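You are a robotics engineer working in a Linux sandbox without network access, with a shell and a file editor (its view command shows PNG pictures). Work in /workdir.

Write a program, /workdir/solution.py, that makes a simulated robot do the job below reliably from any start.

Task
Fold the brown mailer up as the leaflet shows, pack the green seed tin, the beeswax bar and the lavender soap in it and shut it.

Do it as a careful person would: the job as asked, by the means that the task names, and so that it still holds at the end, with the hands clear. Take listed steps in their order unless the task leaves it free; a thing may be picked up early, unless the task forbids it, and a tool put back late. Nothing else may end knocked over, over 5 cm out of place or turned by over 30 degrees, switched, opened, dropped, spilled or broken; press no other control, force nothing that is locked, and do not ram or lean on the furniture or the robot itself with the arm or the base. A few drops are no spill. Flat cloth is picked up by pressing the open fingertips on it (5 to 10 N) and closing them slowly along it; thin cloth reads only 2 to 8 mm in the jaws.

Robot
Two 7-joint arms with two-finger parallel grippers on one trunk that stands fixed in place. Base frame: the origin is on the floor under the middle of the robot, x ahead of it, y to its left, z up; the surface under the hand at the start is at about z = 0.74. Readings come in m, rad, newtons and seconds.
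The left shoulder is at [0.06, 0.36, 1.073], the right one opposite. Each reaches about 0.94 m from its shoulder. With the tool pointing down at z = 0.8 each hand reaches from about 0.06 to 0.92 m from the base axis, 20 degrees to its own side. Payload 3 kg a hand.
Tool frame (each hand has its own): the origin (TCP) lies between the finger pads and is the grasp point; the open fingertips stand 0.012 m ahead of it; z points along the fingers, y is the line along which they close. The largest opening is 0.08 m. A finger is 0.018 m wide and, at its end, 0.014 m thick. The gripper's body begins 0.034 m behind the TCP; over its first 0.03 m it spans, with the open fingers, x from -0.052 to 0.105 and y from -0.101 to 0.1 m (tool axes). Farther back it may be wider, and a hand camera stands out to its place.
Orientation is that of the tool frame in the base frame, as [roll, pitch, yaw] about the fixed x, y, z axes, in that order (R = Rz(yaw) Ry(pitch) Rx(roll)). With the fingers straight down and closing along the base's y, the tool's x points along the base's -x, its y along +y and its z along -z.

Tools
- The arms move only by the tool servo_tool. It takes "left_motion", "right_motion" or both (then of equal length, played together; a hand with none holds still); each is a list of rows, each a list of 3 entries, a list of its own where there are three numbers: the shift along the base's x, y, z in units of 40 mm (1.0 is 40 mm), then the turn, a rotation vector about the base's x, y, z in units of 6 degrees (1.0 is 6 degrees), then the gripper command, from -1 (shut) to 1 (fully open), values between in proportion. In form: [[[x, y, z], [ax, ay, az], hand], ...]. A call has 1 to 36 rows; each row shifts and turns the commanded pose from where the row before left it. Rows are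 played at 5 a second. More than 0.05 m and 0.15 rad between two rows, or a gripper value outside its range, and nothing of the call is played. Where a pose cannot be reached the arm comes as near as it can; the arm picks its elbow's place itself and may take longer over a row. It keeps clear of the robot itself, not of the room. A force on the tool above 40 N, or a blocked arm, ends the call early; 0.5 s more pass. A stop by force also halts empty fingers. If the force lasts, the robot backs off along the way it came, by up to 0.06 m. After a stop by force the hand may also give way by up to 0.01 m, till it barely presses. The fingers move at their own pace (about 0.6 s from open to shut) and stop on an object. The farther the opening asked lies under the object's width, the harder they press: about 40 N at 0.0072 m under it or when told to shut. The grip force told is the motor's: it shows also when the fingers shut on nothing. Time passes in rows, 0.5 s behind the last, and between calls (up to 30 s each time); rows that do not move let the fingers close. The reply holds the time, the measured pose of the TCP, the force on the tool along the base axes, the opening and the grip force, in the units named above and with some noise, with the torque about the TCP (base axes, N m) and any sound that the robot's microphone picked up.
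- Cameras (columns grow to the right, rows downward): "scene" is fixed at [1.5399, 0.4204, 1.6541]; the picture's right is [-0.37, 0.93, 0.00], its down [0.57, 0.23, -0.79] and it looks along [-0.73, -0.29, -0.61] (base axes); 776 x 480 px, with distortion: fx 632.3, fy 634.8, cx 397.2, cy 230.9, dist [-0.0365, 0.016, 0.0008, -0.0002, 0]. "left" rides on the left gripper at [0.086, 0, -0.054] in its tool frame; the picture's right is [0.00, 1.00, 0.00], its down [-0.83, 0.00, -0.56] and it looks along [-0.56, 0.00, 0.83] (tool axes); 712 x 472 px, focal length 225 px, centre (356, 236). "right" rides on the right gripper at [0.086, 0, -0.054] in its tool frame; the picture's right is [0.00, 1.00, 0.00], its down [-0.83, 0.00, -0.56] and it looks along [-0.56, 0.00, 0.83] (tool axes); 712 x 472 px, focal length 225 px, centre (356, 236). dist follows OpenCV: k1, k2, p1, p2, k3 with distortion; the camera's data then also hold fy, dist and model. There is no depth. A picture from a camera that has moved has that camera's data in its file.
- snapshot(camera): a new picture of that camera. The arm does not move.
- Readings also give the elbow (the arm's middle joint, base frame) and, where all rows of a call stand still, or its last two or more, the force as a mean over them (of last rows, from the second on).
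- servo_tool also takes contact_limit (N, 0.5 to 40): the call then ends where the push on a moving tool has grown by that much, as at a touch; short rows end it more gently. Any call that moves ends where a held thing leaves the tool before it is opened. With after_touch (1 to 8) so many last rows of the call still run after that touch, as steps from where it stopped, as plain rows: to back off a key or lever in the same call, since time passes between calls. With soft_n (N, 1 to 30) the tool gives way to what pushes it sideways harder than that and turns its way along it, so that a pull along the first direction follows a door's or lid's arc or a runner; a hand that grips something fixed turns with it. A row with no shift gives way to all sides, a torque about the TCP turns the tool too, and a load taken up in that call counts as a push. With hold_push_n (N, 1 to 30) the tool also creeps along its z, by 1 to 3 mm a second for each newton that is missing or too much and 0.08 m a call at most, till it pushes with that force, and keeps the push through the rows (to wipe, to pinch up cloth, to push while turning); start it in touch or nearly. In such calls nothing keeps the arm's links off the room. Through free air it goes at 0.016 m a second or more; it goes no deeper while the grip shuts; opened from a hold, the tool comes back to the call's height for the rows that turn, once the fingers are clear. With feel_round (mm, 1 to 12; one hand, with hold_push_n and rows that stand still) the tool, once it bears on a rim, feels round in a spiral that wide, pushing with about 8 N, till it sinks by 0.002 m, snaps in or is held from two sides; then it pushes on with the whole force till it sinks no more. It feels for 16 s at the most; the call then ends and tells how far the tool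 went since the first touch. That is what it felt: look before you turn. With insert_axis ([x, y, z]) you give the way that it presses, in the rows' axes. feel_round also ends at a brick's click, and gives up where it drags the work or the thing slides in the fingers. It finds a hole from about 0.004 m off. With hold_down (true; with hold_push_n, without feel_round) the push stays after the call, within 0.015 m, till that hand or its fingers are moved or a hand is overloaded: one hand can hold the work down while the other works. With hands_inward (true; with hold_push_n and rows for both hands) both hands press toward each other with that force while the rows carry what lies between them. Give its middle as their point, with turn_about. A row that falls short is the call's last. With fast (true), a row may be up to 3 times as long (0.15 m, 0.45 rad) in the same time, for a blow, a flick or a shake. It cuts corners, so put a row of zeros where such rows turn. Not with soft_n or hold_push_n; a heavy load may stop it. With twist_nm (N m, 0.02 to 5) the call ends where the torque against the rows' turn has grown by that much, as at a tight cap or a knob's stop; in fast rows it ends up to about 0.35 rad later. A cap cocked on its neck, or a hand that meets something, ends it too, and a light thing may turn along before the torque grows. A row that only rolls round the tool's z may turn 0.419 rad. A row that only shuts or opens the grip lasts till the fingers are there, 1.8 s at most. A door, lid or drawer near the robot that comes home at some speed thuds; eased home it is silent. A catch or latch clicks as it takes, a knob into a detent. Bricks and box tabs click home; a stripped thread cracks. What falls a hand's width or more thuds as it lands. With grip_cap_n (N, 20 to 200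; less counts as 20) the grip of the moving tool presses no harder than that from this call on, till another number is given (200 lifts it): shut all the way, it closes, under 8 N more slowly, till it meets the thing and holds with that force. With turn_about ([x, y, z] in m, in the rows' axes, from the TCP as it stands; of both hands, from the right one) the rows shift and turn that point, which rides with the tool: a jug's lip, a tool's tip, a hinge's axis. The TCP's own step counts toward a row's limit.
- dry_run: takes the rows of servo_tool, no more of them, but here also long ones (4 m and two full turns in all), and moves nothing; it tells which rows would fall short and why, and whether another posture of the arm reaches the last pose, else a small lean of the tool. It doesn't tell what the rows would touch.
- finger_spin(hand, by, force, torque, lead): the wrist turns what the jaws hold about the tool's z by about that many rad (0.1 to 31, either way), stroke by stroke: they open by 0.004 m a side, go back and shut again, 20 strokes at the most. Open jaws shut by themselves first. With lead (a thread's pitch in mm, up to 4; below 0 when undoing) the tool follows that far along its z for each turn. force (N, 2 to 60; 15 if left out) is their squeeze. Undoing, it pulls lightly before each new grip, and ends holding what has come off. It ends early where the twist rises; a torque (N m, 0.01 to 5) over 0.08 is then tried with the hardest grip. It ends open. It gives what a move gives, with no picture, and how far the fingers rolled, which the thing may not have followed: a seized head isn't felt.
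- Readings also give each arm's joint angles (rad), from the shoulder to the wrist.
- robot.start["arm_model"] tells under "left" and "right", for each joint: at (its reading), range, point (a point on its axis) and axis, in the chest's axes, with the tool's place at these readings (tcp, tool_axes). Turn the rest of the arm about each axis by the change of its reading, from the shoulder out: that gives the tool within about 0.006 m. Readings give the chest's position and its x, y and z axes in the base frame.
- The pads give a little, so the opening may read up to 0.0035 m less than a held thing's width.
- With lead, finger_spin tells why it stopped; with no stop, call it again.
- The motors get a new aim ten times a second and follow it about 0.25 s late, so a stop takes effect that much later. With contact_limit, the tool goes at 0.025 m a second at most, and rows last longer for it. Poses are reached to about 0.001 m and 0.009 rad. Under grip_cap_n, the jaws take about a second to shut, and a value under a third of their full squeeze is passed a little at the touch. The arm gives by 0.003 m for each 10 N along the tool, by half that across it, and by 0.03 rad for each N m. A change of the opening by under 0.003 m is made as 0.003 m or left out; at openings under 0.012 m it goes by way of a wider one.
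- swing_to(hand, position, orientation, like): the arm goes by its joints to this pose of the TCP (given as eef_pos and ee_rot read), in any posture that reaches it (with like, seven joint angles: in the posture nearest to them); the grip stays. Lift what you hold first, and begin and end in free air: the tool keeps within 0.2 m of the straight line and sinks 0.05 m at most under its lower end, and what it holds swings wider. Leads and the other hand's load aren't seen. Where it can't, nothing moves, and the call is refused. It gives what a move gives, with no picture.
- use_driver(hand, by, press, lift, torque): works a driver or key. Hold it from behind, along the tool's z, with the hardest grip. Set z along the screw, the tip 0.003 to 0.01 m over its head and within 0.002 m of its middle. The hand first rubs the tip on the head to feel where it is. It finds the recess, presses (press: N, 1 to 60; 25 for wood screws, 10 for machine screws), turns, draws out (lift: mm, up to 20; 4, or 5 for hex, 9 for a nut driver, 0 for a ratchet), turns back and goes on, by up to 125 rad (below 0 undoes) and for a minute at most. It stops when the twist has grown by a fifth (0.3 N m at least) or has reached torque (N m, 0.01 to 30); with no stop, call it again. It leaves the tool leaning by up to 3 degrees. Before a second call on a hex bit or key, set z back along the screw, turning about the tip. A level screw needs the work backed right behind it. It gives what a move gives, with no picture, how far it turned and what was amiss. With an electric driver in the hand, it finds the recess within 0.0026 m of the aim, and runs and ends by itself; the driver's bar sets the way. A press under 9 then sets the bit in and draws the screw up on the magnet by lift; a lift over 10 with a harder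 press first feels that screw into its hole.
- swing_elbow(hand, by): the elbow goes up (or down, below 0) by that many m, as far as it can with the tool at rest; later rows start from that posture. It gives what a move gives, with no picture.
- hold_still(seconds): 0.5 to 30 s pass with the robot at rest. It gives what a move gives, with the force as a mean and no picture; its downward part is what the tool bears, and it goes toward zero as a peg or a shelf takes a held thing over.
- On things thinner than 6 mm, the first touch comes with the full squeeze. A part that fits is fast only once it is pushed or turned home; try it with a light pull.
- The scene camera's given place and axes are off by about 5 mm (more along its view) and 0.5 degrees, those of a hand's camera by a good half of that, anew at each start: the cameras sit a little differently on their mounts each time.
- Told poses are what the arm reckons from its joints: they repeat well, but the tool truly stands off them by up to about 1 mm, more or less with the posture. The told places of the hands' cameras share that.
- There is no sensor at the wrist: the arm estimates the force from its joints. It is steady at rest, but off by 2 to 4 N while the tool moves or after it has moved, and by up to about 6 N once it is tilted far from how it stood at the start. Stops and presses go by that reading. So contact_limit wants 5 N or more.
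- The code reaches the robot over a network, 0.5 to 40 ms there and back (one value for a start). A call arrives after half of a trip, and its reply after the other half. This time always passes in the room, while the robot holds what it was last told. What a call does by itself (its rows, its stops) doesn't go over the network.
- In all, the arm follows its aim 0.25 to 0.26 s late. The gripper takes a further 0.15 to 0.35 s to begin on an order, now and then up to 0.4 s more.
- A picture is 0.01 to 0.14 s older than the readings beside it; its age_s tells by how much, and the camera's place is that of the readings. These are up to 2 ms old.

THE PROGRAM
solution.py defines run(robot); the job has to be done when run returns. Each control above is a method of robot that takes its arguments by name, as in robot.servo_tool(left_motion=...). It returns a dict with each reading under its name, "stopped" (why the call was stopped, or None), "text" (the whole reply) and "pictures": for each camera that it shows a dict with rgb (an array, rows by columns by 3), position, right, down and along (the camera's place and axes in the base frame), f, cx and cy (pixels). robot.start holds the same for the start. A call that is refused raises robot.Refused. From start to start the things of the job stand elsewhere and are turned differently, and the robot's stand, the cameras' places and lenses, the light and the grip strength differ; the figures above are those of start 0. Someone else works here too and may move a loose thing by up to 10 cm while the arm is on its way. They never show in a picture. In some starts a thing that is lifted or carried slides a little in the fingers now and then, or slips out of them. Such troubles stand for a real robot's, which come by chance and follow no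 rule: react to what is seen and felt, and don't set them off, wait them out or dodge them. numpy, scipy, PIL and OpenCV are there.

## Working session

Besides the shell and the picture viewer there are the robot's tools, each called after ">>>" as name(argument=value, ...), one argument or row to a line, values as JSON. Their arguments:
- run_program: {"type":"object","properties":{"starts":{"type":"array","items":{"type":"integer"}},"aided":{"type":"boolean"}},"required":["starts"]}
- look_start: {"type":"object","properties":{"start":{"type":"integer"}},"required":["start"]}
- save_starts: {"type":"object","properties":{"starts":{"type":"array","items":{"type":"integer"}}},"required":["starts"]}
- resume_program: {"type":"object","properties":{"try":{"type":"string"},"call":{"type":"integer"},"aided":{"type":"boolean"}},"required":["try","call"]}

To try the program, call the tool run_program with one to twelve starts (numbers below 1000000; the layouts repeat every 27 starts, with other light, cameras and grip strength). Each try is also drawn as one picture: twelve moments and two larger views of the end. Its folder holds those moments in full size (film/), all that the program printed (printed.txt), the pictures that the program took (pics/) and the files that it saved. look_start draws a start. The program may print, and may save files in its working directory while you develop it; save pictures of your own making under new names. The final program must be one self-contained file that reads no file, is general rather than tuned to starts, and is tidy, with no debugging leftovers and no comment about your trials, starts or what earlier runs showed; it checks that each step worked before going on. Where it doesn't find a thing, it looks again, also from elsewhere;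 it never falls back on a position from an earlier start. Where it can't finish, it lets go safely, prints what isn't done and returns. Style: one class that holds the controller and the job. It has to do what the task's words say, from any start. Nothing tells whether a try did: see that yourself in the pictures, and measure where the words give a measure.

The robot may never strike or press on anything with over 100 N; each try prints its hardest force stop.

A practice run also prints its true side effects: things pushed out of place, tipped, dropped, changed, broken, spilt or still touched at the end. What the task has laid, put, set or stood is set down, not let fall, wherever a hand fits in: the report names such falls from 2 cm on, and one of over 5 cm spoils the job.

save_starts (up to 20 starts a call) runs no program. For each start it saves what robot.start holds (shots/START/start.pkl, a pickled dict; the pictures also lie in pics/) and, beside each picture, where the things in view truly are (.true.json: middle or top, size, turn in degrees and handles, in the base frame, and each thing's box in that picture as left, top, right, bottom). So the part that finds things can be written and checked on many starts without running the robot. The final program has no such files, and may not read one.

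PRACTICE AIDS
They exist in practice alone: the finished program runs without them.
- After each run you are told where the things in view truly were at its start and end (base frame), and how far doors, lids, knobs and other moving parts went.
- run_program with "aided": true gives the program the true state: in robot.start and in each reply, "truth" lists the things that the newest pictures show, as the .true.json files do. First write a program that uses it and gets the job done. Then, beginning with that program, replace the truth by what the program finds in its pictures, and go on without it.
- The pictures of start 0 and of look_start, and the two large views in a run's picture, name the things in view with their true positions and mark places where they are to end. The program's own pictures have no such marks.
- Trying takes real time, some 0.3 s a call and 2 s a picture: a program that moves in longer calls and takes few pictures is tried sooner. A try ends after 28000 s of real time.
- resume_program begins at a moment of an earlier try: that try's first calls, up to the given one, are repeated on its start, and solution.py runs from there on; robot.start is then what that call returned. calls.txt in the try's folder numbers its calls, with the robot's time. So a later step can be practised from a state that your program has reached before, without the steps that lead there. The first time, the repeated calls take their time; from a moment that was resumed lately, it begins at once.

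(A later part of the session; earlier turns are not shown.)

```bash
cd /workdir && cat src/c_see.py src/d_track.py
```

```text
    # ------------------------------------------------------------------ pictures

    def view(self, camera, picture):
        """A picture as two log chromas and log brightness, with its camera; the arms are blanked out."""
        light = np.log(cv2.GaussianBlur(picture["rgb"].astype(np.float32), (0, 0), 0.6) + 6)
        red, green, blue = cv2.split(light)
        view = {
            "camera": camera,
            "tone": cv2.merge([red - green, green - blue, green]),
            "place": np.array(picture["position"]) * 1000 - TABLE * UP,
            "axes": np.array([picture["right"], picture["down"], picture["along"]], float),
            "focal": np.array([picture["f"], picture.get("fy", picture["f"])]),
            "centre": np.array([picture["cx"], picture["cy"]]) - 0.5,
            "dist": picture.get("dist", (0, 0, 0, 0, 0)),
        }
        place, axes = self.eye(view)
        arms = np.zeros(green.shape, np.uint8)
        ring = np.c_[cos(np.arange(0, 360, 30)), sin(np.arange(0, 360, 30))]
        for *middle, radius in np.vstack([self.spheres(hand, self.joints(hand), self.opening(hand)) for hand in HANDS]):
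            ray, radius = middle - place, radius + 4
            depth = np.linalg.norm(ray)
            if ray @ axes[2] > radius:
                across = np.linalg.svd(ray[None])[2][1:] * radius / np.sqrt(1 - (radius / depth) ** 2)
                cv2.fillConvexPoly(arms, np.int32(self.project(view, middle + ring @ across)), 1)
        view["tone"][arms > 0] = np.nan
        return view

    def snap(self, *cameras):
        return [self.view(camera, self.heed(self.robot.snapshot(camera=camera))["pictures"][camera]) for camera in cameras]

    def eye(self, view):
        """Where the camera of a view truly stands and how it is turned, by its calibrated mount."""
        mount = self.mounts[view["camera"]]
        return view["place"] + mount[:3] @ view["axes"], turn(*mount[3:]) @ view["axes"]

    def project(self, view, points):
        place, axes = self.eye(view)
        local = (points - place) @ axes.T
        x, y = np.moveaxis(local[..., :2] / np.maximum(local[..., 2:], 1e-3), -1, 0).clip(-3, 3)
        k1, k2, p1, p2, k3 = view["dist"]
        r = x * x + y * y
        radial = 1 + r * (k1 + r * (k2 + r * k3))
        bent = [x * radial + 2 * p1 * x * y + p2 * (r + 2 * x * x), y * radial + 2 * p2 * x * y + p1 * (r + 2 * y * y)]
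        return np.stack(bent, -1) * view["focal"] + view["centre"]

    def scale(self, view, points):
        """Pixels per mm at world points."""
        place, axes = self.eye(view)
        return view["focal"][0] / np.maximum((points - place) @ axes[2], 20)[..., None]

    @staticmethod
    def sample(view, pixels):
        """The tones at a two-dimensional array of pixels; NaN outside the picture."""
        return cv2.remap(view["tone"], pixels.astype(np.float32), None, cv2.INTER_LINEAR, borderValue=(np.nan,) * 3)

    def plan_view(self, view, height=0.0):
        """The view laid flat on the level plane at this height."""
        return self.sample(view, self.project(view, PLANE + height * UP))

    @staticmethod
    def stencil(shapes, centre, yaw, shape=GRID.shape[:2], origin=GRID[0, 0]):
        """The cells that these outlines cover when they lie at centre, turned by yaw."""
        mask = np.zeros(shape, np.uint8)
        for outline in shapes:
            cells = (np.array(outline, float) @ turn(z=yaw)[:2, :2].T + centre[:2] - origin) / CELL
            cv2.fillPoly(mask, [np.round(cells[:, ::-1] * 16).astype(np.int32)], 1, shift=4)
        return mask > 0

    @staticmethod
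    def distance_to(mask):
        return cv2.distanceTransform((~mask).astype(np.uint8), cv2.DIST_L2, 5).clip(0, 1000) * CELL

    @staticmethod
    def solid(mask):
        """A mask without its specks and threads."""
        return cv2.morphologyEx(np.uint8(mask), cv2.MORPH_OPEN, np.ones((7, 7), np.uint8))

    @staticmethod
    def at(field, points):
        """The values of an orthophoto map at world points."""
        cells = np.round((points[..., :2] - GRID[0, 0]) / CELL).astype(int).clip(0, np.array(field.shape[:2]) - 1)
        return field[cells[..., 0], cells[..., 1]]

    @staticmethod
    def oblong(length, width, y=0.0):
        return [(sx * length / 2, y + sy * width / 2) for sx, sy in ((1, 1), (-1, 1), (-1, -1), (1, -1))]

    def match(self, layers, yaws, allowed):
        """The best place and turn of a pattern. Each layer is a map with the outlines it should fill and avoid."""
        reach = max(np.abs(outline).max() for _, inside, _ in layers for outline in inside) * 1.42
        half = int(reach / CELL)
        frame = dict(shape=(2 * half + 1,) * 2, origin=-half * CELL)
        best = (-np.inf, None, None)
        for yaw in yaws:
            score = 0
            for field, inside, without in layers:
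                kernel = self.stencil(inside, np.zeros(2), yaw, **frame) & ~self.stencil(without, np.zeros(2), yaw, **frame)
                score += cv2.filter2D(np.float32(field), -1, np.float32(kernel / kernel.sum()), borderType=cv2.BORDER_CONSTANT)
            cell = np.unravel_index(np.where(allowed, score, -9).argmax(), score.shape)
            if score[cell] / len(layers) > best[0]:
                best = (score[cell] / len(layers), np.append(GRID[cell], 0.0), yaw)
        return best

    # ------------------------------------------------------------------ the table and what stands on it

    def find_blank(self, views):
        """Search the whole table for the flat blank, which is lighter and yellower than the wood."""
        middle = np.linalg.norm(GRID - (600, 80), axis=2) < 350
        card, told = np.zeros((2, *GRID.shape[:2]))
        for view in views:
            tone = self.plan_view(view)
            brown = np.linalg.norm(tone[..., :2] - (0.2, 0.27), axis=2) < 0.17
            if (brown & middle).sum() > 1000:
                tan = (tone[..., 1] - tone[..., 0]) / 0.2 + tone[..., 2] / 0.8
                card += np.where(brown, (2 * (tan - np.percentile(tan[brown & middle], 30)) - 0.5).clip(0, 1), 0)
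                told += np.where(brown, 1, 0.2 * np.isfinite(tan))
        card /= np.maximum(told, 0.2)
        outlines = [panel[3] for panel in PANELS.values()]
        grown = [np.add(outline, shift) for outline in outlines for shift in self.oblong(36, 36)]
        score, centre, yaw = self.match([(card, outlines, []), (1 - card, grown, outlines)], range(-180, 180, 3),
                                        np.linalg.norm(GRID, axis=2) < 1000)
        if score < 0.62:
            return False
        self.state[:3] = *centre[:2], yaw
        return True

    def map_table(self, views):
        """Find the table top, the leaflet and whatever else stands on it."""
        blank = self.distance_to(self.footprint())
        around = (blank > 10) & (blank < 70)
        tones = [self.plan_view(view) for view in views]
        for camera in self.wood:
            seen = np.vstack([tone[around] for view, tone in zip(views, tones) if view["camera"] == camera])
            self.wood[camera] = np.nanmedian(seen, 0) if np.isfinite(seen).any() else self.wood[camera]
        tones = np.array([cv2.GaussianBlur(tone, (3, 3), 0) - self.wood[view["camera"]] for view, tone in zip(views, tones)])
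        wood = (np.abs(tones[..., :2]).max(-1) < 0.09) & (np.abs(tones[..., 2] + 0.15) < 0.65)
        self.bare = self.share(wood, tones)
        clear, top = (self.solid((wood.sum(0) >= 2) & (self.bare > least) | (blank < 8)) for least in (0.4, 0.7))
        parts = cv2.connectedComponents(top)[1]
        top = (parts == self.at(parts, self.centre)) & (blank > 10)
        broad = np.outer(*[counts > 0.2 * counts.max() for counts in (top.sum(1), top.sum(0))])
        cells = np.argwhere(top & broad)[:, ::-1].astype(np.int32)
        table = cv2.fillConvexPoly(np.zeros(top.shape, np.uint8), cv2.convexHull(cells), 1) > 0
        self.support = self.distance_to(~table)
        self.find_leaflet(views, (blank < 350) & table)
        return table & (clear == 0)

    def map_clutter(self, covered):
        """Whatever covers the table is clutter, unless it is one of the goods or the leaflet hides it."""
        width = LEAFLET[0] / 2
        for name, (centre, yaw) in self.goods.items():
            covered &= ~self.stencil([self.oblong(*np.add(GOODS[name][0][:2], 44))], centre, yaw)
        if self.leaflet:
            hidden = [(-width - 20, -25), (width + 20, -25), (width + 500, 400), (-width - 500, 400)]
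            covered &= ~self.stencil([hidden], *self.leaflet)
        self.clutter = self.distance_to(self.solid(covered & (self.support > 12)) > 0)

    def find_leaflet(self, views, allowed):
        """Match the leaflet's white border along its foot, sides and top; it leans away from its foot."""
        def white(height):
            tones = np.array([self.plan_view(view, height) - self.wood[view["camera"]] for view in views])
            return self.share(self.pale(tones), tones)

        width, depth, height = LEAFLET
        foot, waist, head = white(6), white(height / 3), white(height - 10)
        inner, outer = ([self.oblong(width + more, 10, depth / 3)] for more in (-20, 40))
        sheet = [self.oblong(width, 10, depth / 3)]
        layers = [(foot, [self.oblong(width, 8, 5)], []), (1 - foot, [self.oblong(width, 12, -10)], []),
                  (self.bare, [self.oblong(width, 12, -12)], []), (head, [self.oblong(width, 8, depth - 8)], []),
                  (waist, sheet, inner), (1 - waist, outer, [self.oblong(width + 8, 14, depth / 3)])]
        score, centre, yaw = self.match(layers, range(-180, 180, 2), allowed)
        self.leaflet = (centre, yaw) if score > 0.55 else None

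    @staticmethod
    def share(test, tones):
        """Of the views that show each cell, the share in which it passes a test."""
        return test.sum(0) / np.maximum(np.isfinite(tones[..., 0]).sum(0), 1)

    @staticmethod
    def pale(tones):
        return (tones[..., 0] + tones[..., 1] < -0.22) & (tones[..., 2] > 0.15)

    @staticmethod
    def coloured(tones, name):
        """Where tones, taken against the table's, have the colour of one of the goods."""
        _, chroma, least, _ = GOODS[name]
        strength = tones[..., chroma] / least
        return (strength > 1) & (np.abs(tones[..., 1 - chroma]) < 0.15 + 0.12 * strength) & (tones[..., 2] > -1.2)

    def find_good(self, name, views, allowed):
        """Search these views for one of the goods: its colour, in its shape, amid table or card."""
        length, width, height = GOODS[name][0]
        tones = np.array([self.plan_view(view, height) - self.wood[view["camera"]] for view in views])
        whole = self.oblong(length, width)
        band = [self.oblong(26, width + 4)] if name == "beeswax bar" else []
        layers = [(self.share(self.coloured(tones, name), tones), [whole], band)] * 2
        layers += [(self.share(np.abs(tones[..., :2]).max(-1) < 0.13, tones),
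                    [self.oblong(length + 44, width + 44)], [self.oblong(length + 20, width + 20)])]
        if band:
            layers += [(self.share(self.pale(tones), tones), [self.oblong(18, width - 8)], [])]
        score, centre, yaw = self.match(layers, range(0, 180, 6), allowed)
        return (centre, yaw) if score > 0.55 else None

    def fit_good(self, name, views, centre, yaw):
        """Fit the outline of one of the goods, a block with rounded edges, to its colour; None where it is not there."""
        (length, width, height), *_, foot = GOODS[name]
        corners = np.array([(*corner, z) for corner in self.oblong(length - 2 * ROUNDING, width - 2 * ROUNDING)
                            for z in (foot + ROUNDING, height - ROUNDING)])
        ways = np.array([cos(np.arange(0, 360, 15)), sin(np.arange(0, 360, 15))])
        seen = []
        for view in views:
            body, near = (self.project(view, (corners * grown) @ turn(z=yaw).T + centre) for grown in (1, (1.6, 1.9, 1)))
            shape = view["tone"].shape[:2]
            if near.min() < -20 or (near.max(0) > np.add(shape[::-1], 20)).any():
                continue
            body, near = (cv2.fillConvexPoly(np.zeros(shape, np.uint8), cv2.convexHull(np.int32(hull)), 1) for hull in (body, near))
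            tinted = near & self.coloured(view["tone"] - self.wood[view["camera"]], name)
            blobs = cv2.connectedComponents(cv2.medianBlur(tinted, 3))[1]
            mask = (blobs > 0) & (np.bincount(blobs.ravel(), body.ravel()) > 0.02 * body.sum())[blobs]
            if mask.sum() > 0.09 * near.sum():
                seen.append((view, (np.argwhere(mask)[:, ::-1] @ ways).max(0)))
        if not seen:
            return None

        def misses(place):
            body = corners @ turn(z=place[2]).T + (*place[:2], centre[2])
            return np.concatenate([(self.project(view, body) @ ways + ROUNDING * self.scale(view, body)).max(0) - extent
                                   for view, extent in seen])

        fit = least_squares(misses, (*centre[:2], yaw), loss="soft_l1")
        return np.array([*fit.x[:2], centre[2]]), fit.x[2]

    # ------------------------------------------------------------------ following the mailer

    def in_sight(self, view, points):
        """Which of these world points the card does not hide from a camera."""
        eye = self.eye(view)[0]
        clear = np.ones(len(points), bool)
        for name, (spin, shift) in self.folded().items():
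            start, end = (points - shift) @ spin, (eye - shift) @ spin
            share = ((3 * (end[2] > 1.5) - start[:, 2]) / (end[2] - start[:, 2]))[:, None]
            hit = start[:, :2] + share * (end[:2] - start[:, :2])
            clear &= (np.abs(share[:, 0] - 0.5) > 0.5) | (hit @ BOUNDS[name][:, :2].T > BOUNDS[name][:, 2]).any(1)
        return clear

    def outline(self, view, points, ahead):
        """Where edges lie in a view: pixels, pixels per mm along them, their normals and pixels per mm across."""
        pixels = self.project(view, points)
        along = self.project(view, ahead) - pixels
        normals = along[..., ::-1] * (1, -1) / (np.linalg.norm(along, axis=-1, keepdims=True) + 1e-9)
        return pixels, along, normals, self.scale(view, points)

    def contrast(self, view, pixels, step):
        """How clearly, from 0 to 1, a view shows a change across these pixels; NaN where it shows nothing."""
        change = (self.sample(view, pixels + step) - self.sample(view, pixels - step)) ** 2 @ np.float32([6, 6, 1])
        return change / (change + 0.12 ** 2)

    def fit(self, views, unsure, scales, learn=False):
        """Draw the model's edges onto those in the views, given how unsure its place and then its creases are.

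        With learn, the cameras' mounts are fitted too, against what all earlier views have told of them.
        """
        unknowns = [(self.state, index) for index in range(len(unsure))]
        unknowns += list(itertools.product(self.mounts.values(), range(6))) * learn
        stiffness = block_diag(np.diag(1 / np.square(unsure)), *[self.certainty] * learn)
        moved = np.zeros(len(unknowns))
        offsets, taps = np.linspace(-3, 3, 25), np.linspace(-6, 6, 5)
        for scale in scales:
            points, ahead, beside = self.rims()
            seen = [self.in_sight(view, beside) for view in views]
            lines = [self.outline(view, points[mask], ahead[mask]) for view, mask in zip(views, seen)]
            profiles, widths, rates = [], [], []
            for view, (pixels, along, normals, size) in zip(views, lines):
                width = np.hypot(scale * size, 0.7)
                across = (normals * width)[:, None, None] * offsets[:, None, None]
                grid = pixels[:, None, None] + across + along[:, None, None] * taps[:, None]
                step = (normals * np.maximum(0.8, width / 3))[:, None]
                profiles.append(self.contrast(view, grid.reshape(len(grid), -1, 2), step).reshape(grid.shape[:3]).mean(2))
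                widths.append(width[:, 0])
            for array, index in unknowns:
                array[index] += 0.1
                nudged = self.rims()[0]
                rates.append(np.concatenate([((self.project(view, nudged[mask]) - line[0]) * line[2]).sum(1)
                                             for view, mask, line in zip(views, seen, lines)]) / 0.1)
                array[index] -= 0.1
            profiles, rates = np.vstack(profiles), np.array(rates).T / np.concatenate(widths)[:, None]
            shown = np.isfinite(profiles).all(1)
            profiles, rates, change = profiles[shown] ** 2, rates[shown], np.zeros(len(unknowns))
            for _ in range(12):
                pull = profiles * np.exp(-(offsets - (rates @ change)[:, None]) ** 2 / 2)
                trust = 0.3 / (pull.sum(1) + 0.5)
                spread = np.linalg.inv((rates.T * trust * pull.sum(1)) @ rates + stiffness)
                change = spread @ (rates.T @ (trust * (pull @ offsets)) - stiffness @ moved)
            moved += change
            for (array, index), amount in zip(unknowns, change):
                array[index] += amount
        if learn:
            self.certainty = np.linalg.inv(spread[len(unsure):, len(unsure):])

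    def calibrate(self, views):
        """Find how the cameras sit on their mounts, from their views of the flat blank."""
        self.mounts = {camera: np.zeros(6) for camera in self.mounts}
        self.certainty = np.diag(1 / np.repeat([5, 0.5, 3, 0.3, 3, 0.3], 3) ** 2)
        self.fit(views, (20, 20, 20), (8, 5, 3, 2, 1, 0.6, 0.6), learn=True)

    def agreement(self, views, scale, shifts=np.zeros((1, 3)), every=1):
        """How well the model's edges lie on edges of plain surfaces in the views, for each of these shifts of the mailer."""
        points, ahead, beside = self.rims()[:, ::every]
        score = np.zeros(len(shifts))
        for view in views:
            seen = self.in_sight(view, beside)
            if seen.any():
                pixels, _, normals, size = self.outline(view, points[seen] + shifts[:, None], ahead[seen] + shifts[:, None])
                step = normals * np.hypot(scale * size, 1)
                inward = self.project(view, points[seen]) - self.project(view, beside[seen])
                inward = np.sign((inward * normals).sum(2, keepdims=True))
                within = self.contrast(view, pixels + inward * (2 * step + 3 * size * normals), step)
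                score += np.nansum(self.contrast(view, pixels, step) - np.fmax(within, 0.3), 1)
        return score * every

    def search(self, views, reach, swing, step):
        """The likeliest places and turns of the mailer, within so many mm and degrees of what is expected."""
        steps = np.arange(-reach, reach + 1, step)
        shifts = np.array([(x, y, 0.0) for x in steps for y in steps if np.hypot(x, y) <= reach + step])
        expected, found = self.state.copy(), []
        for by in np.arange(-swing, swing + 1, step / 2):
            self.state[2] = expected[2] + by
            scores = self.agreement(views, 0.7 * step, shifts, step - 1)
            found += [(scores[index], np.append(expected[:2] + shifts[index, :2], self.yaw)) for index in np.argsort(-scores)[:3]]
        self.state[:] = expected
        places = []
        for _, place in sorted(found, key=lambda option: -option[0]):
            if all(np.linalg.norm((place - other) * (1, 1, 2)) > 2.5 * step for other in places):
                places.append(place)
        return places[:2]

    def track(self, views, creases):
        """Fit the model to these views from several guesses, and keep the best fit."""
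        expected, places, fits = self.state.copy(), [], []
        unsure = [15, 15, 15] + [0.05 if crease in self.locked else 10 if crease in creases else 3 for crease in CREASES]
        for place in [expected[:3], *self.search(views, 24, 8, 4), *self.search(views, 128, 40, 8)]:
            self.state[:] = *place, *expected[3:]
            self.fit(views, unsure[:3], (3, 1.5))
            if any(np.abs(self.state[:3] - other).max() < 1 for other in places):
                continue
            places.append(self.state[:3].copy())
            for crease in creases:
                was, scores = self.angle(crease), {}
                for angle in [was] if crease in self.locked else range(-32, 113, 4):
                    self.expect({crease: angle})
                    scores[angle] = self.agreement(views, 2)[0] - 0.05 * min(abs(angle - was), 40)
                self.expect({crease: max(scores, key=scores.get)})
            self.fit(views, unsure, (2, 1, 0.6))
            fits.append((self.agreement(views, 0.8)[0], self.state.copy()))
        score, self.state[:] = max(fits, key=lambda fit: fit[0])
        if score < 52:
            self.state[:] = expected
            raise RuntimeError("the mailer is not to be made out")
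        self.fit(views, unsure, (0.6, 0.6), learn=True)

    def look(self, *creases):
        """Fit the mailer's place and creases to new pictures; the creases named may be far from what is expected."""
        self.track(self.snap("scene", *HANDS), creases)

    def still_there(self, name, views, within):
        """How one of the goods lies in these views, if that is within so many mm of where it lay."""
        seen = self.fit_good(name, views, *self.goods[name])
        return seen if seen and np.linalg.norm(seen[0] - self.goods[name][0]) < within else None

    def review(self, *creases):
        """Look from above with both hands clear, and notice any of the goods that has been moved."""
        self.park(*HANDS)
        views = self.snap("scene", *HANDS)
        self.track(views, creases)
        for name, (centre, _) in self.goods.items():
            if name != self.held and not self.still_there(name, views, 10):
                found = self.find_good(name, views, np.linalg.norm(PLANE - centre, axis=2) < 130)
                found = found and self.fit_good(name, views, *found)
                if found:
                    self.goods[name] = found
                    self.stowed.discard(name)

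    def look_from(self, x, y, apart, camera):
        """New views, with both hands high on either side of a place."""
        self.move(*[[(np.array([x, y + apart * SIDE[hand], 330]), down(camera * SIDE[hand]))] for hand in HANDS], step=40)
        return self.snap("scene", *HANDS)

    def seek_good(self, name, views):
        """Search the table for one of the goods, in these views and then from other places."""
        for lookout in (None, (420, 0, 200, 135), (640, 50, 180, 45), (400, 50, 330, 90), (380, 0, 180, 40)):
            if lookout:
                if min(tip[2] for tip, _ in self.aim.values()) < 320:
                    self.park(*HANDS)
                views = self.look_from(*lookout)
            found = self.find_good(name, views, self.support > 0)
            found = found and self.fit_good(name, views, *found)
            if found:
                return found
        raise RuntimeError(f"the {name} is not to be seen")

    def look_at_good(self, name, hand):
        """Find one of the goods again. Returns how far its ends have moved, or the hand in search of it."""
        (was, were), tip = self.goods[name], self.aim[hand][0]
        views = self.snap(hand)
        seen = self.still_there(name, views, 8) or self.seek_good(name, views + self.snap("scene", OTHER[hand]))
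        self.goods[name] = seen[0], were + wrap(2 * (seen[1] - were)) / 2
        return np.linalg.norm(seen[0] - was) + 30 * abs(sin(seen[1] - were)) + np.linalg.norm(self.aim[hand][0] - tip)
```

>>> run_program(
  starts=[100,101,102,103,104,105,106,107,108,109,110,111],
  aided=false,
)

```text
start 100: the program ran to its end; ended at 1051 s after 621 calls; force stops 0; side effects: none; picture: runs/079_start100/film.png
truly, at the start (base frame, m): brown mailer middle [0.56, 0.09, 0.741], turned -171.0 degrees; green seed tin middle [0.852, -0.109, 0.748], turned -169.0 degrees; brown mailer inside top [0.561, 0.086, 0.743], turned -171.0 degrees; beeswax bar middle [0.875, -0.016, 0.748], turned 159.0 degrees; lavender soap middle [0.286, 0.109, 0.749], turned -126.0 degrees; mailer leaflet middle [0.698, -0.326, 0.873], turned -179.0 degrees; brown mailer tuck flap middle [0.598, -0.142, 0.741], turned to -0.0 degrees (shut 90.0, open 0.0); brown mailer lid middle [0.586, -0.068, 0.741], turned to -0.0 degrees (shut 90.0, open 0.0); brown mailer front wall middle [0.547, 0.169, 0.741], turned to 0.0 degrees (shut 90.0, open 0.0); brown mailer left lid wing middle [0.688, -0.052, 0.741], turned to 0.0 degrees (shut 90.0, open 0.0); brown mailer left front ear middle [0.659, 0.186, 0.741], turned to -0.0 degrees (shut 90.0, open 0.0); brown mailer right lid wing middle [0.484, -0.085, 0.741], turned to 0.0 degrees (shut 90.0, open 0.0); brown mailer right front ear middle [0.437, 0.15, 0.741], turned to -0.0 degrees (shut 90.0, open 0.0); brown mailer back wall middle [0.573, 0.01, 0.741], turned to -0.0 degrees (shut 90.0, open 0.0); brown mailer left outer wall middle [0.681, 0.109, 0.741], turned to -0.0 degrees (shut 90.0, open 0.0); brown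 mailer left back ear middle [0.684, 0.029, 0.741], turned to 0.0 degrees (shut 90.0, open 0.0)
truly, at the end (base frame, m): brown mailer middle [0.56, 0.088, 0.741], turned 0.0 degrees; brown mailer left wall top middle [0.47, 0.088, 0.8], turned to 90.3 degrees (shut 90.0, open 0.0); brown mailer back wall middle [0.56, 0.139, 0.771], turned to 90.4 degrees (shut 90.0, open 0.0); brown mailer lid middle [0.56, 0.089, 0.799], turned to 90.0 degrees (shut 90.0, open 0.0); brown mailer tuck flap middle [0.561, 0.04, 0.773], turned to 89.6 degrees (shut 90.0, open 0.0); brown mailer front wall middle [0.561, 0.037, 0.77], turned to 89.9 degrees (shut 90.0, open 0.0); brown mailer left lid wing middle [0.479, 0.089, 0.778], turned to 92.7 degrees (shut 90.0, open 0.0); brown mailer left outer wall middle [0.467, 0.088, 0.771], turned to 89.5 degrees (shut 90.0, open 0.0); brown mailer right wall top middle [0.651, 0.089, 0.8], turned to 88.5 degrees (shut 90.0, open 0.0); mailer leaflet middle [0.698, -0.326, 0.873], turned -179.0 degrees; brown mailer right inner wall middle [0.647, 0.089, 0.772], turned to 90.8 degrees (shut 90.0, open 0.0); brown mailer right outer wall middle [0.654, 0.089, 0.771], turned to 89.5 degrees (shut 90.0, open 0.0)
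truly, parts that move: brown mailer tuck flap turns from 90 (shut) to 0 (open) degrees: -0 at the start, -2.8 to 114 on the way, 89.6 at the end; brown mailer lid turns from 90 (shut) to 0 (open) degrees: -0 at the start, -44.8 to 90 on the way, 90 at the end; brown mailer front wall turns from 90 (shut) to 0 (open) degrees: 0 at the start, 0 to 144.8 on the way, 89.9 at the end; brown mailer left lid wing turns from 90 (shut) to 0 (open) degrees: 0 at the start, -0.7 to 155.6 on the way, 92.7 at the end; brown mailer left front ear turns from 90 (shut) to 0 (open) degrees: -0 at the start, -18.8 to 163.4 on the way, 89.4 at the end; brown mailer right lid wing turns from 90 (shut) to 0 (open) degrees: 0 at the start, -1 to 154.1 on the way, 91.6 at the end; brown mailer right front ear turns from 90 (shut) to 0 (open) degrees: -0 at the start, -18.8 to 162.8 on the way, 89.4 at the end; brown mailer back wall turns from 90 (shut) to 0 (open) degrees: -0 at the start, -0 to 151.4 on the way, 90.4 at the end
The mailer is folded, packed and shut.

start 101: the program ran to its end; ended at 1093 s after 642 calls; force stops 0; side effects: none; picture: runs/079_start101/film.png
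truly, at the start (base frame, m): brown mailer middle [0.517, 0.049, 0.741], turned -123.0 degrees; green seed tin middle [0.803, -0.132, 0.748], turned 101.0 degrees; brown mailer inside top [0.52, 0.047, 0.743], turned -123.0 degrees; beeswax bar middle [0.912, 0.123, 0.748], turned 3.0 degrees; lavender soap middle [0.271, 0.072, 0.749], turned 176.0 degrees; mailer leaflet middle [0.645, -0.333, 0.873], turned -172.0 degrees; brown mailer right lid wing middle [0.595, -0.124, 0.741], turned to 0.0 degrees (shut 90.0, open 0.0); brown mailer right back ear middle [0.523, -0.088, 0.741], turned to 0.0 degrees (shut 90.0, open 0.0); brown mailer lid middle [0.651, -0.037, 0.741], turned to -0.0 degrees (shut 90.0, open 0.0); brown mailer tuck flap middle [0.714, -0.078, 0.741], turned to -0.0 degrees (shut 90.0, open 0.0); brown mailer left front ear middle [0.511, 0.187, 0.741], turned to -0.0 degrees (shut 90.0, open 0.0); brown mailer back wall middle [0.585, 0.005, 0.741], turned to -0.0 degrees (shut 90.0, open 0.0); brown mailer right wall top middle [0.433, -0.081, 0.741], turned to -0.0 degrees (shut 90.0, open 0.0); brown mailer right outer wall middle [0.451, -0.054, 0.741], turned to -0.0 degrees (shut 90.0, open 0.0); brown mailer right inner wall middle [0.416, -0.107, 0.741], turned to -0.0 degrees (shut 90.0, open 0.0); brown mailer front wall middle [0.45, 0.093, 0.741], turned to 0.0 degrees (shut 90.0, open 0.0)
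truly, at the end (base frame, m): brown mailer middle [0.563, 0.079, 0.741], turned -1.0 degrees; brown mailer left wall top middle [0.473, 0.081, 0.8], turned to 88.7 degrees (shut 90.0, open 0.0); brown mailer back wall middle [0.564, 0.13, 0.771], turned to 90.6 degrees (shut 90.0, open 0.0); brown mailer front wall middle [0.563, 0.027, 0.77], turned to 89.4 degrees (shut 90.0, open 0.0); brown mailer lid middle [0.563, 0.08, 0.798], turned to 91.5 degrees (shut 90.0, open 0.0); brown mailer tuck flap middle [0.563, 0.031, 0.77], turned to 88.0 degrees (shut 90.0, open 0.0); mailer leaflet middle [0.645, -0.333, 0.873], turned -172.0 degrees; brown mailer left inner wall middle [0.477, 0.081, 0.771], turned to 90.6 degrees (shut 90.0, open 0.0); brown mailer left outer wall middle [0.47, 0.081, 0.771], turned to 89.5 degrees (shut 90.0, open 0.0); brown mailer right wall top middle [0.654, 0.078, 0.799], turned to 91.3 degrees (shut 90.0, open 0.0); brown mailer right lid wing middle [0.645, 0.079, 0.777], turned to 92.3 degrees (shut 90.0, open 0.0); brown mailer right inner wall middle [0.65, 0.078, 0.771], turned to 88.0 degrees (shut 90.0, open 0.0); brown mailer right outer wall middle [0.657, 0.078, 0.771], turned to 89.5 degrees (shut 90.0, open 0.0)
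truly, parts that move: brown mailer right lid wing turns from 90 (shut) to 0 (open) degrees: 0 at the start, -1.1 to 155.1 on the way, 92.3 at the end; brown mailer right back ear turns from 90 (shut) to 0 (open) degrees: 0 at the start, -42.2 to 166.7 on the way, 89.5 at the end; brown mailer lid turns from 90 (shut) to 0 (open) degrees: -0 at the start, -45.5 to 91.5 on the way, 91.5 at the end; brown mailer tuck flap turns from 90 (shut) to 0 (open) degrees: -0 at the start, -1.1 to 115.6 on the way, 88 at the end; brown mailer left front ear turns from 90 (shut) to 0 (open) degrees: -0 at the start, -20.5 to 161.3 on the way, 89.4 at the end; brown mailer back wall turns from 90 (shut) to 0 (open) degrees: -0 at the start, -0 to 151.7 on the way, 90.6 at the end; brown mailer right wall top turns from 90 (shut) to 0 (open) degrees: -0 at the start, -0 to 98.9 on the way, 91.3 at the end; brown mailer right outer wall turns from 90 (shut) to 0 (open) degrees: -0 at the start, -0 to 90.6 on the way, 89.5 at the end
packing the green seed tin: stopped in row 4 (left hand): the held thing left the tool; the commanded pose is now the measured one
packing the green seed tin: stopped in row 4 (left hand): the held thing left the tool; the commanded pose is now the measured one
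The mailer is folded, packed and shut.

start 102: the program ran to its end; ended at 1150 s after 679 calls; force stops 1, the hardest at 40 N; side effects: none; picture: runs/079_start102/film.png
truly, at the start (base frame, m): brown mailer middle [0.64, -0.021, 0.741], turned 88.0 degrees; green seed tin middle [0.847, 0.008, 0.748], turned -87.0 degrees; brown mailer inside top [0.636, -0.021, 0.743], turned 88.0 degrees; beeswax bar middle [0.806, -0.156, 0.748], turned 3.0 degrees; lavender soap middle [0.292, 0.092, 0.749], turned 43.0 degrees; brown mailer right back ear middle [0.566, 0.094, 0.741], turned to 0.0 degrees (shut 90.0, open 0.0); mailer leaflet middle [0.632, -0.395, 0.873], turned -172.0 degrees; brown mailer right lid wing middle [0.485, 0.089, 0.741], turned to 0.0 degrees (shut 90.0, open 0.0); brown mailer right inner wall middle [0.648, 0.165, 0.741], turned to -0.0 degrees (shut 90.0, open 0.0); brown mailer right wall top middle [0.647, 0.133, 0.741], turned to -0.0 degrees (shut 90.0, open 0.0); brown mailer right outer wall middle [0.646, 0.101, 0.741], turned to -0.0 degrees (shut 90.0, open 0.0); brown mailer left lid wing middle [0.476, -0.117, 0.741], turned to 0.0 degrees (shut 90.0, open 0.0); brown mailer left back ear middle [0.556, -0.13, 0.741], turned to 0.0 degrees (shut 90.0, open 0.0); brown mailer left inner wall middle [0.632, -0.207, 0.741], turned to -0.0 degrees (shut 90.0, open 0.0); brown mailer left wall top middle [0.634, -0.176, 0.741], turned to -0.0 degrees (shut 90.0, open 0.0); brown mailer back wall middle [0.56, -0.018, 0.741], turned to -0.0 degrees (shut 90.0, open 0.0)
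truly, at the end (base frame, m): brown mailer middle [0.559, 0.038, 0.741], turned 1.0 degrees; brown mailer left wall top middle [0.469, 0.037, 0.799], turned to 90.6 degrees (shut 90.0, open 0.0); brown mailer back wall middle [0.558, 0.089, 0.771], turned to 90.8 degrees (shut 90.0, open 0.0); brown mailer front wall middle [0.56, -0.014, 0.77], turned to 89.3 degrees (shut 90.0, open 0.0); brown mailer lid middle [0.559, 0.039, 0.797], turned to 91.5 degrees (shut 90.0, open 0.0); mailer leaflet middle [0.632, -0.395, 0.873], turned -172.0 degrees; brown mailer left inner wall middle [0.473, 0.037, 0.771], turned to 88.7 degrees (shut 90.0, open 0.0); brown mailer left outer wall middle [0.466, 0.037, 0.771], turned to 89.5 degrees (shut 90.0, open 0.0); brown mailer right wall top middle [0.649, 0.04, 0.8], turned to 89.2 degrees (shut 90.0, open 0.0); brown mailer right lid wing middle [0.64, 0.041, 0.776], turned to 93.8 degrees (shut 90.0, open 0.0); brown mailer right inner wall middle [0.645, 0.04, 0.771], turned to 90.1 degrees (shut 90.0, open 0.0); brown mailer right outer wall middle [0.653, 0.04, 0.771], turned to 89.5 degrees (shut 90.0, open 0.0)
truly, parts that move: brown mailer right back ear turns from 90 (shut) to 0 (open) degrees: 0 at the start, -35.8 to 162.8 on the way, 89.5 at the end; brown mailer right lid wing turns from 90 (shut) to 0 (open) degrees: 0 at the start, -0.7 to 157.6 on the way, 93.8 at the end; brown mailer right inner wall turns from 90 (shut) to 0 (open) degrees: -0 at the start, -0 to 108.7 on the way, 90.1 at the end; brown mailer right wall top turns from 90 (shut) to 0 (open) degrees: -0 at the start, -0.1 to 99.1 on the way, 89.2 at the end; brown mailer right outer wall turns from 90 (shut) to 0 (open) degrees: -0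 at the start, -0 to 90.6 on the way, 89.5 at the end; brown mailer left lid wing turns from 90 (shut) to 0 (open) degrees: 0 at the start, 0 to 156.1 on the way, 92.9 at the end; brown mailer left back ear turns from 90 (shut) to 0 (open) degrees: 0 at the start, -35.8 to 164.9 on the way, 89.5 at the end; brown mailer left inner wall turns from 90 (shut) to 0 (open) degrees: -0 at the start, -0 to 108.8 on the way, 88.7 at the end
making room: the beeswax bar slipped out of the jaws
making room: stopped in row 4 (left hand): the force on the tool passed its limit at 40 N (the readings are from after the stop); the commanded pose is now the measured one
The mailer is folded, packed and shut.

start 103: the program ran to its end; ended at 1029 s after 587 calls; force stops 0; side effects: none; picture: runs/079_start103/film.png
truly, at the start (base frame, m): brown mailer middle [0.56, -0.015, 0.741], turned 165.0 degrees; green seed tin middle [0.812, 0.056, 0.748], turned -166.0 degrees; brown mailer inside top [0.558, -0.019, 0.743], turned 165.0 degrees; beeswax bar middle [0.827, -0.176, 0.748], turned -148.0 degrees; lavender soap middle [0.308, -0.119, 0.749], turned -3.0 degrees; mailer leaflet middle [0.553, -0.383, 0.873], turned 175.0 degrees; brown mailer front wall middle [0.58, 0.062, 0.741], turned to 0.0 degrees (shut 90.0, open 0.0); brown mailer left front ear middle [0.689, 0.032, 0.741], turned to -0.0 degrees (shut 90.0, open 0.0); brown mailer left lid wing middle [0.618, -0.196, 0.741], turned to 0.0 degrees (shut 90.0, open 0.0); brown mailer right front ear middle [0.471, 0.09, 0.741], turned to -0.0 degrees (shut 90.0, open 0.0); brown mailer tuck flap middle [0.499, -0.242, 0.741], turned to -0.0 degrees (shut 90.0, open 0.0); brown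 mailer left outer wall middle [0.678, -0.047, 0.741], turned to -0.0 degrees (shut 90.0, open 0.0); brown mailer lid middle [0.518, -0.169, 0.741], turned to -0.0 degrees (shut 90.0, open 0.0); brown mailer left wall top middle [0.709, -0.055, 0.741], turned to -0.0 degrees (shut 90.0, open 0.0); brown mailer left back ear middle [0.648, -0.121, 0.741], turned to 0.0 degrees (shut 90.0, open 0.0); brown mailer left inner wall middle [0.74, -0.063, 0.741], turned to -0.0 degrees (shut 90.0, open 0.0)
truly, at the end (base frame, m): brown mailer middle [0.564, 0.043, 0.741], turned 0.0 degrees; mailer leaflet middle [0.553, -0.383, 0.873], turned 175.0 degrees; brown mailer left wall top middle [0.474, 0.044, 0.8], turned to 89.7 degrees (shut 90.0, open 0.0); brown mailer back wall middle [0.564, 0.094, 0.771], turned to 90.6 degrees (shut 90.0, open 0.0); brown mailer front wall middle [0.564, -0.009, 0.77], turned to 89.2 degrees (shut 90.0, open 0.0); brown mailer lid middle [0.564, 0.044, 0.798], turned to 91.5 degrees (shut 90.0, open 0.0); brown mailer tuck flap middle [0.564, -0.005, 0.77], turned to 88.0 degrees (shut 90.0, open 0.0); brown mailer left lid wing middle [0.482, 0.045, 0.777], turned to 91.4 degrees (shut 90.0, open 0.0); brown mailer left outer wall middle [0.47, 0.044, 0.771], turned to 89.5 degrees (shut 90.0, open 0.0); brown mailer right wall top middle [0.654, 0.043, 0.8], turned to 89.4 degrees (shut 90.0, open 0.0); brown mailer right inner wall middle [0.65, 0.043, 0.771], turned to 89.9 degrees (shut 90.0, open 0.0); brown mailer right outer wall middle [0.657, 0.043, 0.771], turned to 89.5 degrees (shut 90.0, open 0.0)
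truly, parts that move: brown mailer front wall turns from 90 (shut) to 0 (open) degrees: 0 at the start, 0 to 145.5 on the way, 89.2 at the end; brown mailer left front ear turns from 90 (shut) to 0 (open) degrees: -0 at the start, -20.8 to 164 on the way, 89.4 at the end; brown mailer left lid wing turns from 90 (shut) to 0 (open) degrees: 0 at the start, 0 to 153.4 on the way, 91.4 at the end; brown mailer right front ear turns from 90 (shut) to 0 (open) degrees: -0 at the start, -20.8 to 163.3 on the way, 89.4 at the end; brown mailer tuck flap turns from 90 (shut) to 0 (open) degrees: -0 at the start, -1.7 to 116.7 on the way, 88 at the end; brown mailer left outer wall turns from 90 (shut) to 0 (open) degrees: -0 at the start, -0 to 90.7 on the way, 89.5 at the end; brown mailer lid turns from 90 (shut) to 0 (open) degrees: -0 at the start, -47.7 to 91.5 on the way, 91.5 at the end; brown mailer left wall top turns from 90 (shut) to 0 (open) degrees: -0 at the start, -0 to 97.2 on the way, 89.7 at the end
The mailer is folded, packed and shut.

start 104: the program ran to its end; ended at 1117 s after 690 calls; force stops 2, the hardest at 40 N; side effects: none; picture: runs/079_start104/film.png
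truly, at the start (base frame, m): brown mailer middle [0.608, -0.101, 0.741], turned 150.0 degrees; green seed tin middle [0.825, -0.032, 0.748], turned -104.0 degrees; brown mailer inside top [0.606, -0.104, 0.743], turned 150.0 degrees; beeswax bar middle [0.899, -0.125, 0.748], turned 107.0 degrees; lavender soap middle [0.357, 0.044, 0.749], turned -45.0 degrees; mailer leaflet middle [0.716, -0.417, 0.873], turned -166.0 degrees; brown mailer tuck flap middle [0.489, -0.303, 0.741], turned to -0.0 degrees (shut 90.0, open 0.0); brown mailer lid middle [0.527, -0.238, 0.741], turned to -0.0 degrees (shut 90.0, open 0.0); brown mailer left lid wing middle [0.616, -0.291, 0.741], turned to 0.0 degrees (shut 90.0, open 0.0); brown mailer right front ear middle [0.551, 0.024, 0.741], turned to -0.0 degrees (shut 90.0, open 0.0); brown mailer back wall middle [0.567, -0.171, 0.741], turned to -0.0 degrees (shut 90.0, open 0.0); brown mailer right lid wing middle [0.438, -0.186, 0.741], turned to 0.0 degrees (shut 90.0, open 0.0); brown mailer left back ear middle [0.665, -0.226, 0.741], turned to 0.0 degrees (shut 90.0, open 0.0); brown mailer front wall middle [0.649, -0.032, 0.741], turned to 0.0 degrees (shut 90.0, open 0.0); brown mailer right back ear middle [0.471, -0.112, 0.741], turned to 0.0 degrees (shut 90.0, open 0.0); brown mailer right wall top middle [0.475, -0.023, 0.741], turned to -0.0 degrees (shut 90.0, open 0.0)
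truly, at the end (base frame, m): brown mailer middle [0.559, -0.01, 0.741], turned 0.0 degrees; brown mailer left wall top middle [0.469, -0.01, 0.8], turned to 89.3 degrees (shut 90.0, open 0.0); brown mailer back wall middle [0.559, 0.041, 0.771], turned to 91.1 degrees (shut 90.0, open 0.0); brown mailer front wall middle [0.559, -0.062, 0.77], turned to 89.4 degrees (shut 90.0, open 0.0); brown mailer lid middle [0.559, -0.009, 0.797], turned to 91.5 degrees (shut 90.0, open 0.0); brown mailer left inner wall middle [0.472, -0.01, 0.771], turned to 90.0 degrees (shut 90.0, open 0.0); brown mailer left outer wall middle [0.465, -0.011, 0.771], turned to 89.5 degrees (shut 90.0, open 0.0); brown mailer right wall top middle [0.649, -0.009, 0.799], turned to 92.4 degrees (shut 90.0, open 0.0); mailer leaflet middle [0.716, -0.417, 0.873], turned -166.0 degrees; brown mailer right lid wing middle [0.64, -0.008, 0.776], turned to 92.9 degrees (shut 90.0, open 0.0); brown mailer right inner wall middle [0.645, -0.009, 0.771], turned to 86.9 degrees (shut 90.0, open 0.0); brown mailer right outer wall middle [0.652, -0.009, 0.771], turned to 89.5 degrees (shut 90.0, open 0.0)
truly, parts that move: brown mailer tuck flap turns from 90 (shut) to 0 (open) degrees: -0 at the start, -0.9 to 118.3 on the way, 88 at the end; brown mailer lid turns from 90 (shut) to 0 (open) degrees: -0 at the start, -43.4 to 91.5 on the way, 91.5 at the end; brown mailer left lid wing turns from 90 (shut) to 0 (open) degrees: 0 at the start, 0 to 154.4 on the way, 91.9 at the end; brown mailer right front ear turns from 90 (shut) to 0 (open) degrees: -0 at the start, -31.8 to 163.6 on the way, 89.4 at the end; brown mailer back wall turns from 90 (shut) to 0 (open) degrees: -0 at the start, -0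 to 148.8 on the way, 91.1 at the end; brown mailer right lid wing turns from 90 (shut) to 0 (open) degrees: 0 at the start, -0.6 to 157.3 on the way, 92.9 at the end; brown mailer left back ear turns from 90 (shut) to 0 (open) degrees: 0 at the start, -30.3 to 164.5 on the way, 89.4 at the end; brown mailer front wall turns from 90 (shut) to 0 (open) degrees: 0 at the start, 0 to 149.4 on the way, 89.4 at the end
making room: stopped in row 4 (left hand): the force on the tool passed its limit at 40 N (the readings are from after the stop); the commanded pose is now the measured one
packing the beeswax bar: stopped in row 4 (right hand): the held thing left the tool; the commanded pose is now the measured one
The mailer is folded, packed and shut.

start 105: the program ran to its end; ended at 986 s after 579 calls; force stops 0; side effects: none; picture: runs/079_start105/film.png
truly, at the start (base frame, m): brown mailer middle [0.573, -0.05, 0.741], turned 29.0 degrees; green seed tin middle [0.815, 0.108, 0.748], turned -62.0 degrees; brown mailer inside top [0.571, -0.047, 0.743], turned 29.0 degrees; beeswax bar middle [0.866, -0.021, 0.748], turned 130.0 degrees; lavender soap middle [0.274, 0.087, 0.749], turned 59.0 degrees; mailer leaflet middle [0.569, -0.328, 0.873], turned -169.0 degrees; brown mailer left front ear middle [0.512, -0.173, 0.741], turned to -0.0 degrees (shut 90.0, open 0.0); brown mailer front wall middle [0.611, -0.12, 0.741], turned to 0.0 degrees (shut 90.0, open 0.0); brown mailer left outer wall middle [0.465, -0.109, 0.741], turned to -0.0 degrees (shut 90.0, open 0.0); brown mailer left wall top middle [0.437, -0.124, 0.741], turned to -0.0 degrees (shut 90.0, open 0.0); brown mailer left inner wall middle [0.409, -0.14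, 0.741], turned to -0.0 degrees (shut 90.0, open 0.0); brown mailer right lid wing middle [0.587, 0.14, 0.741], turned to 0.0 degrees (shut 90.0, open 0.0); brown mailer tuck flap middle [0.46, 0.156, 0.741], turned to -0.0 degrees (shut 90.0, open 0.0); brown mailer left back ear middle [0.436, -0.035, 0.741], turned to 0.0 degrees (shut 90.0, open 0.0); brown mailer lid middle [0.496, 0.09, 0.741], turned to -0.0 degrees (shut 90.0, open 0.0); brown mailer right front ear middle [0.709, -0.065, 0.741], turned to -0.0 degrees (shut 90.0, open 0.0)
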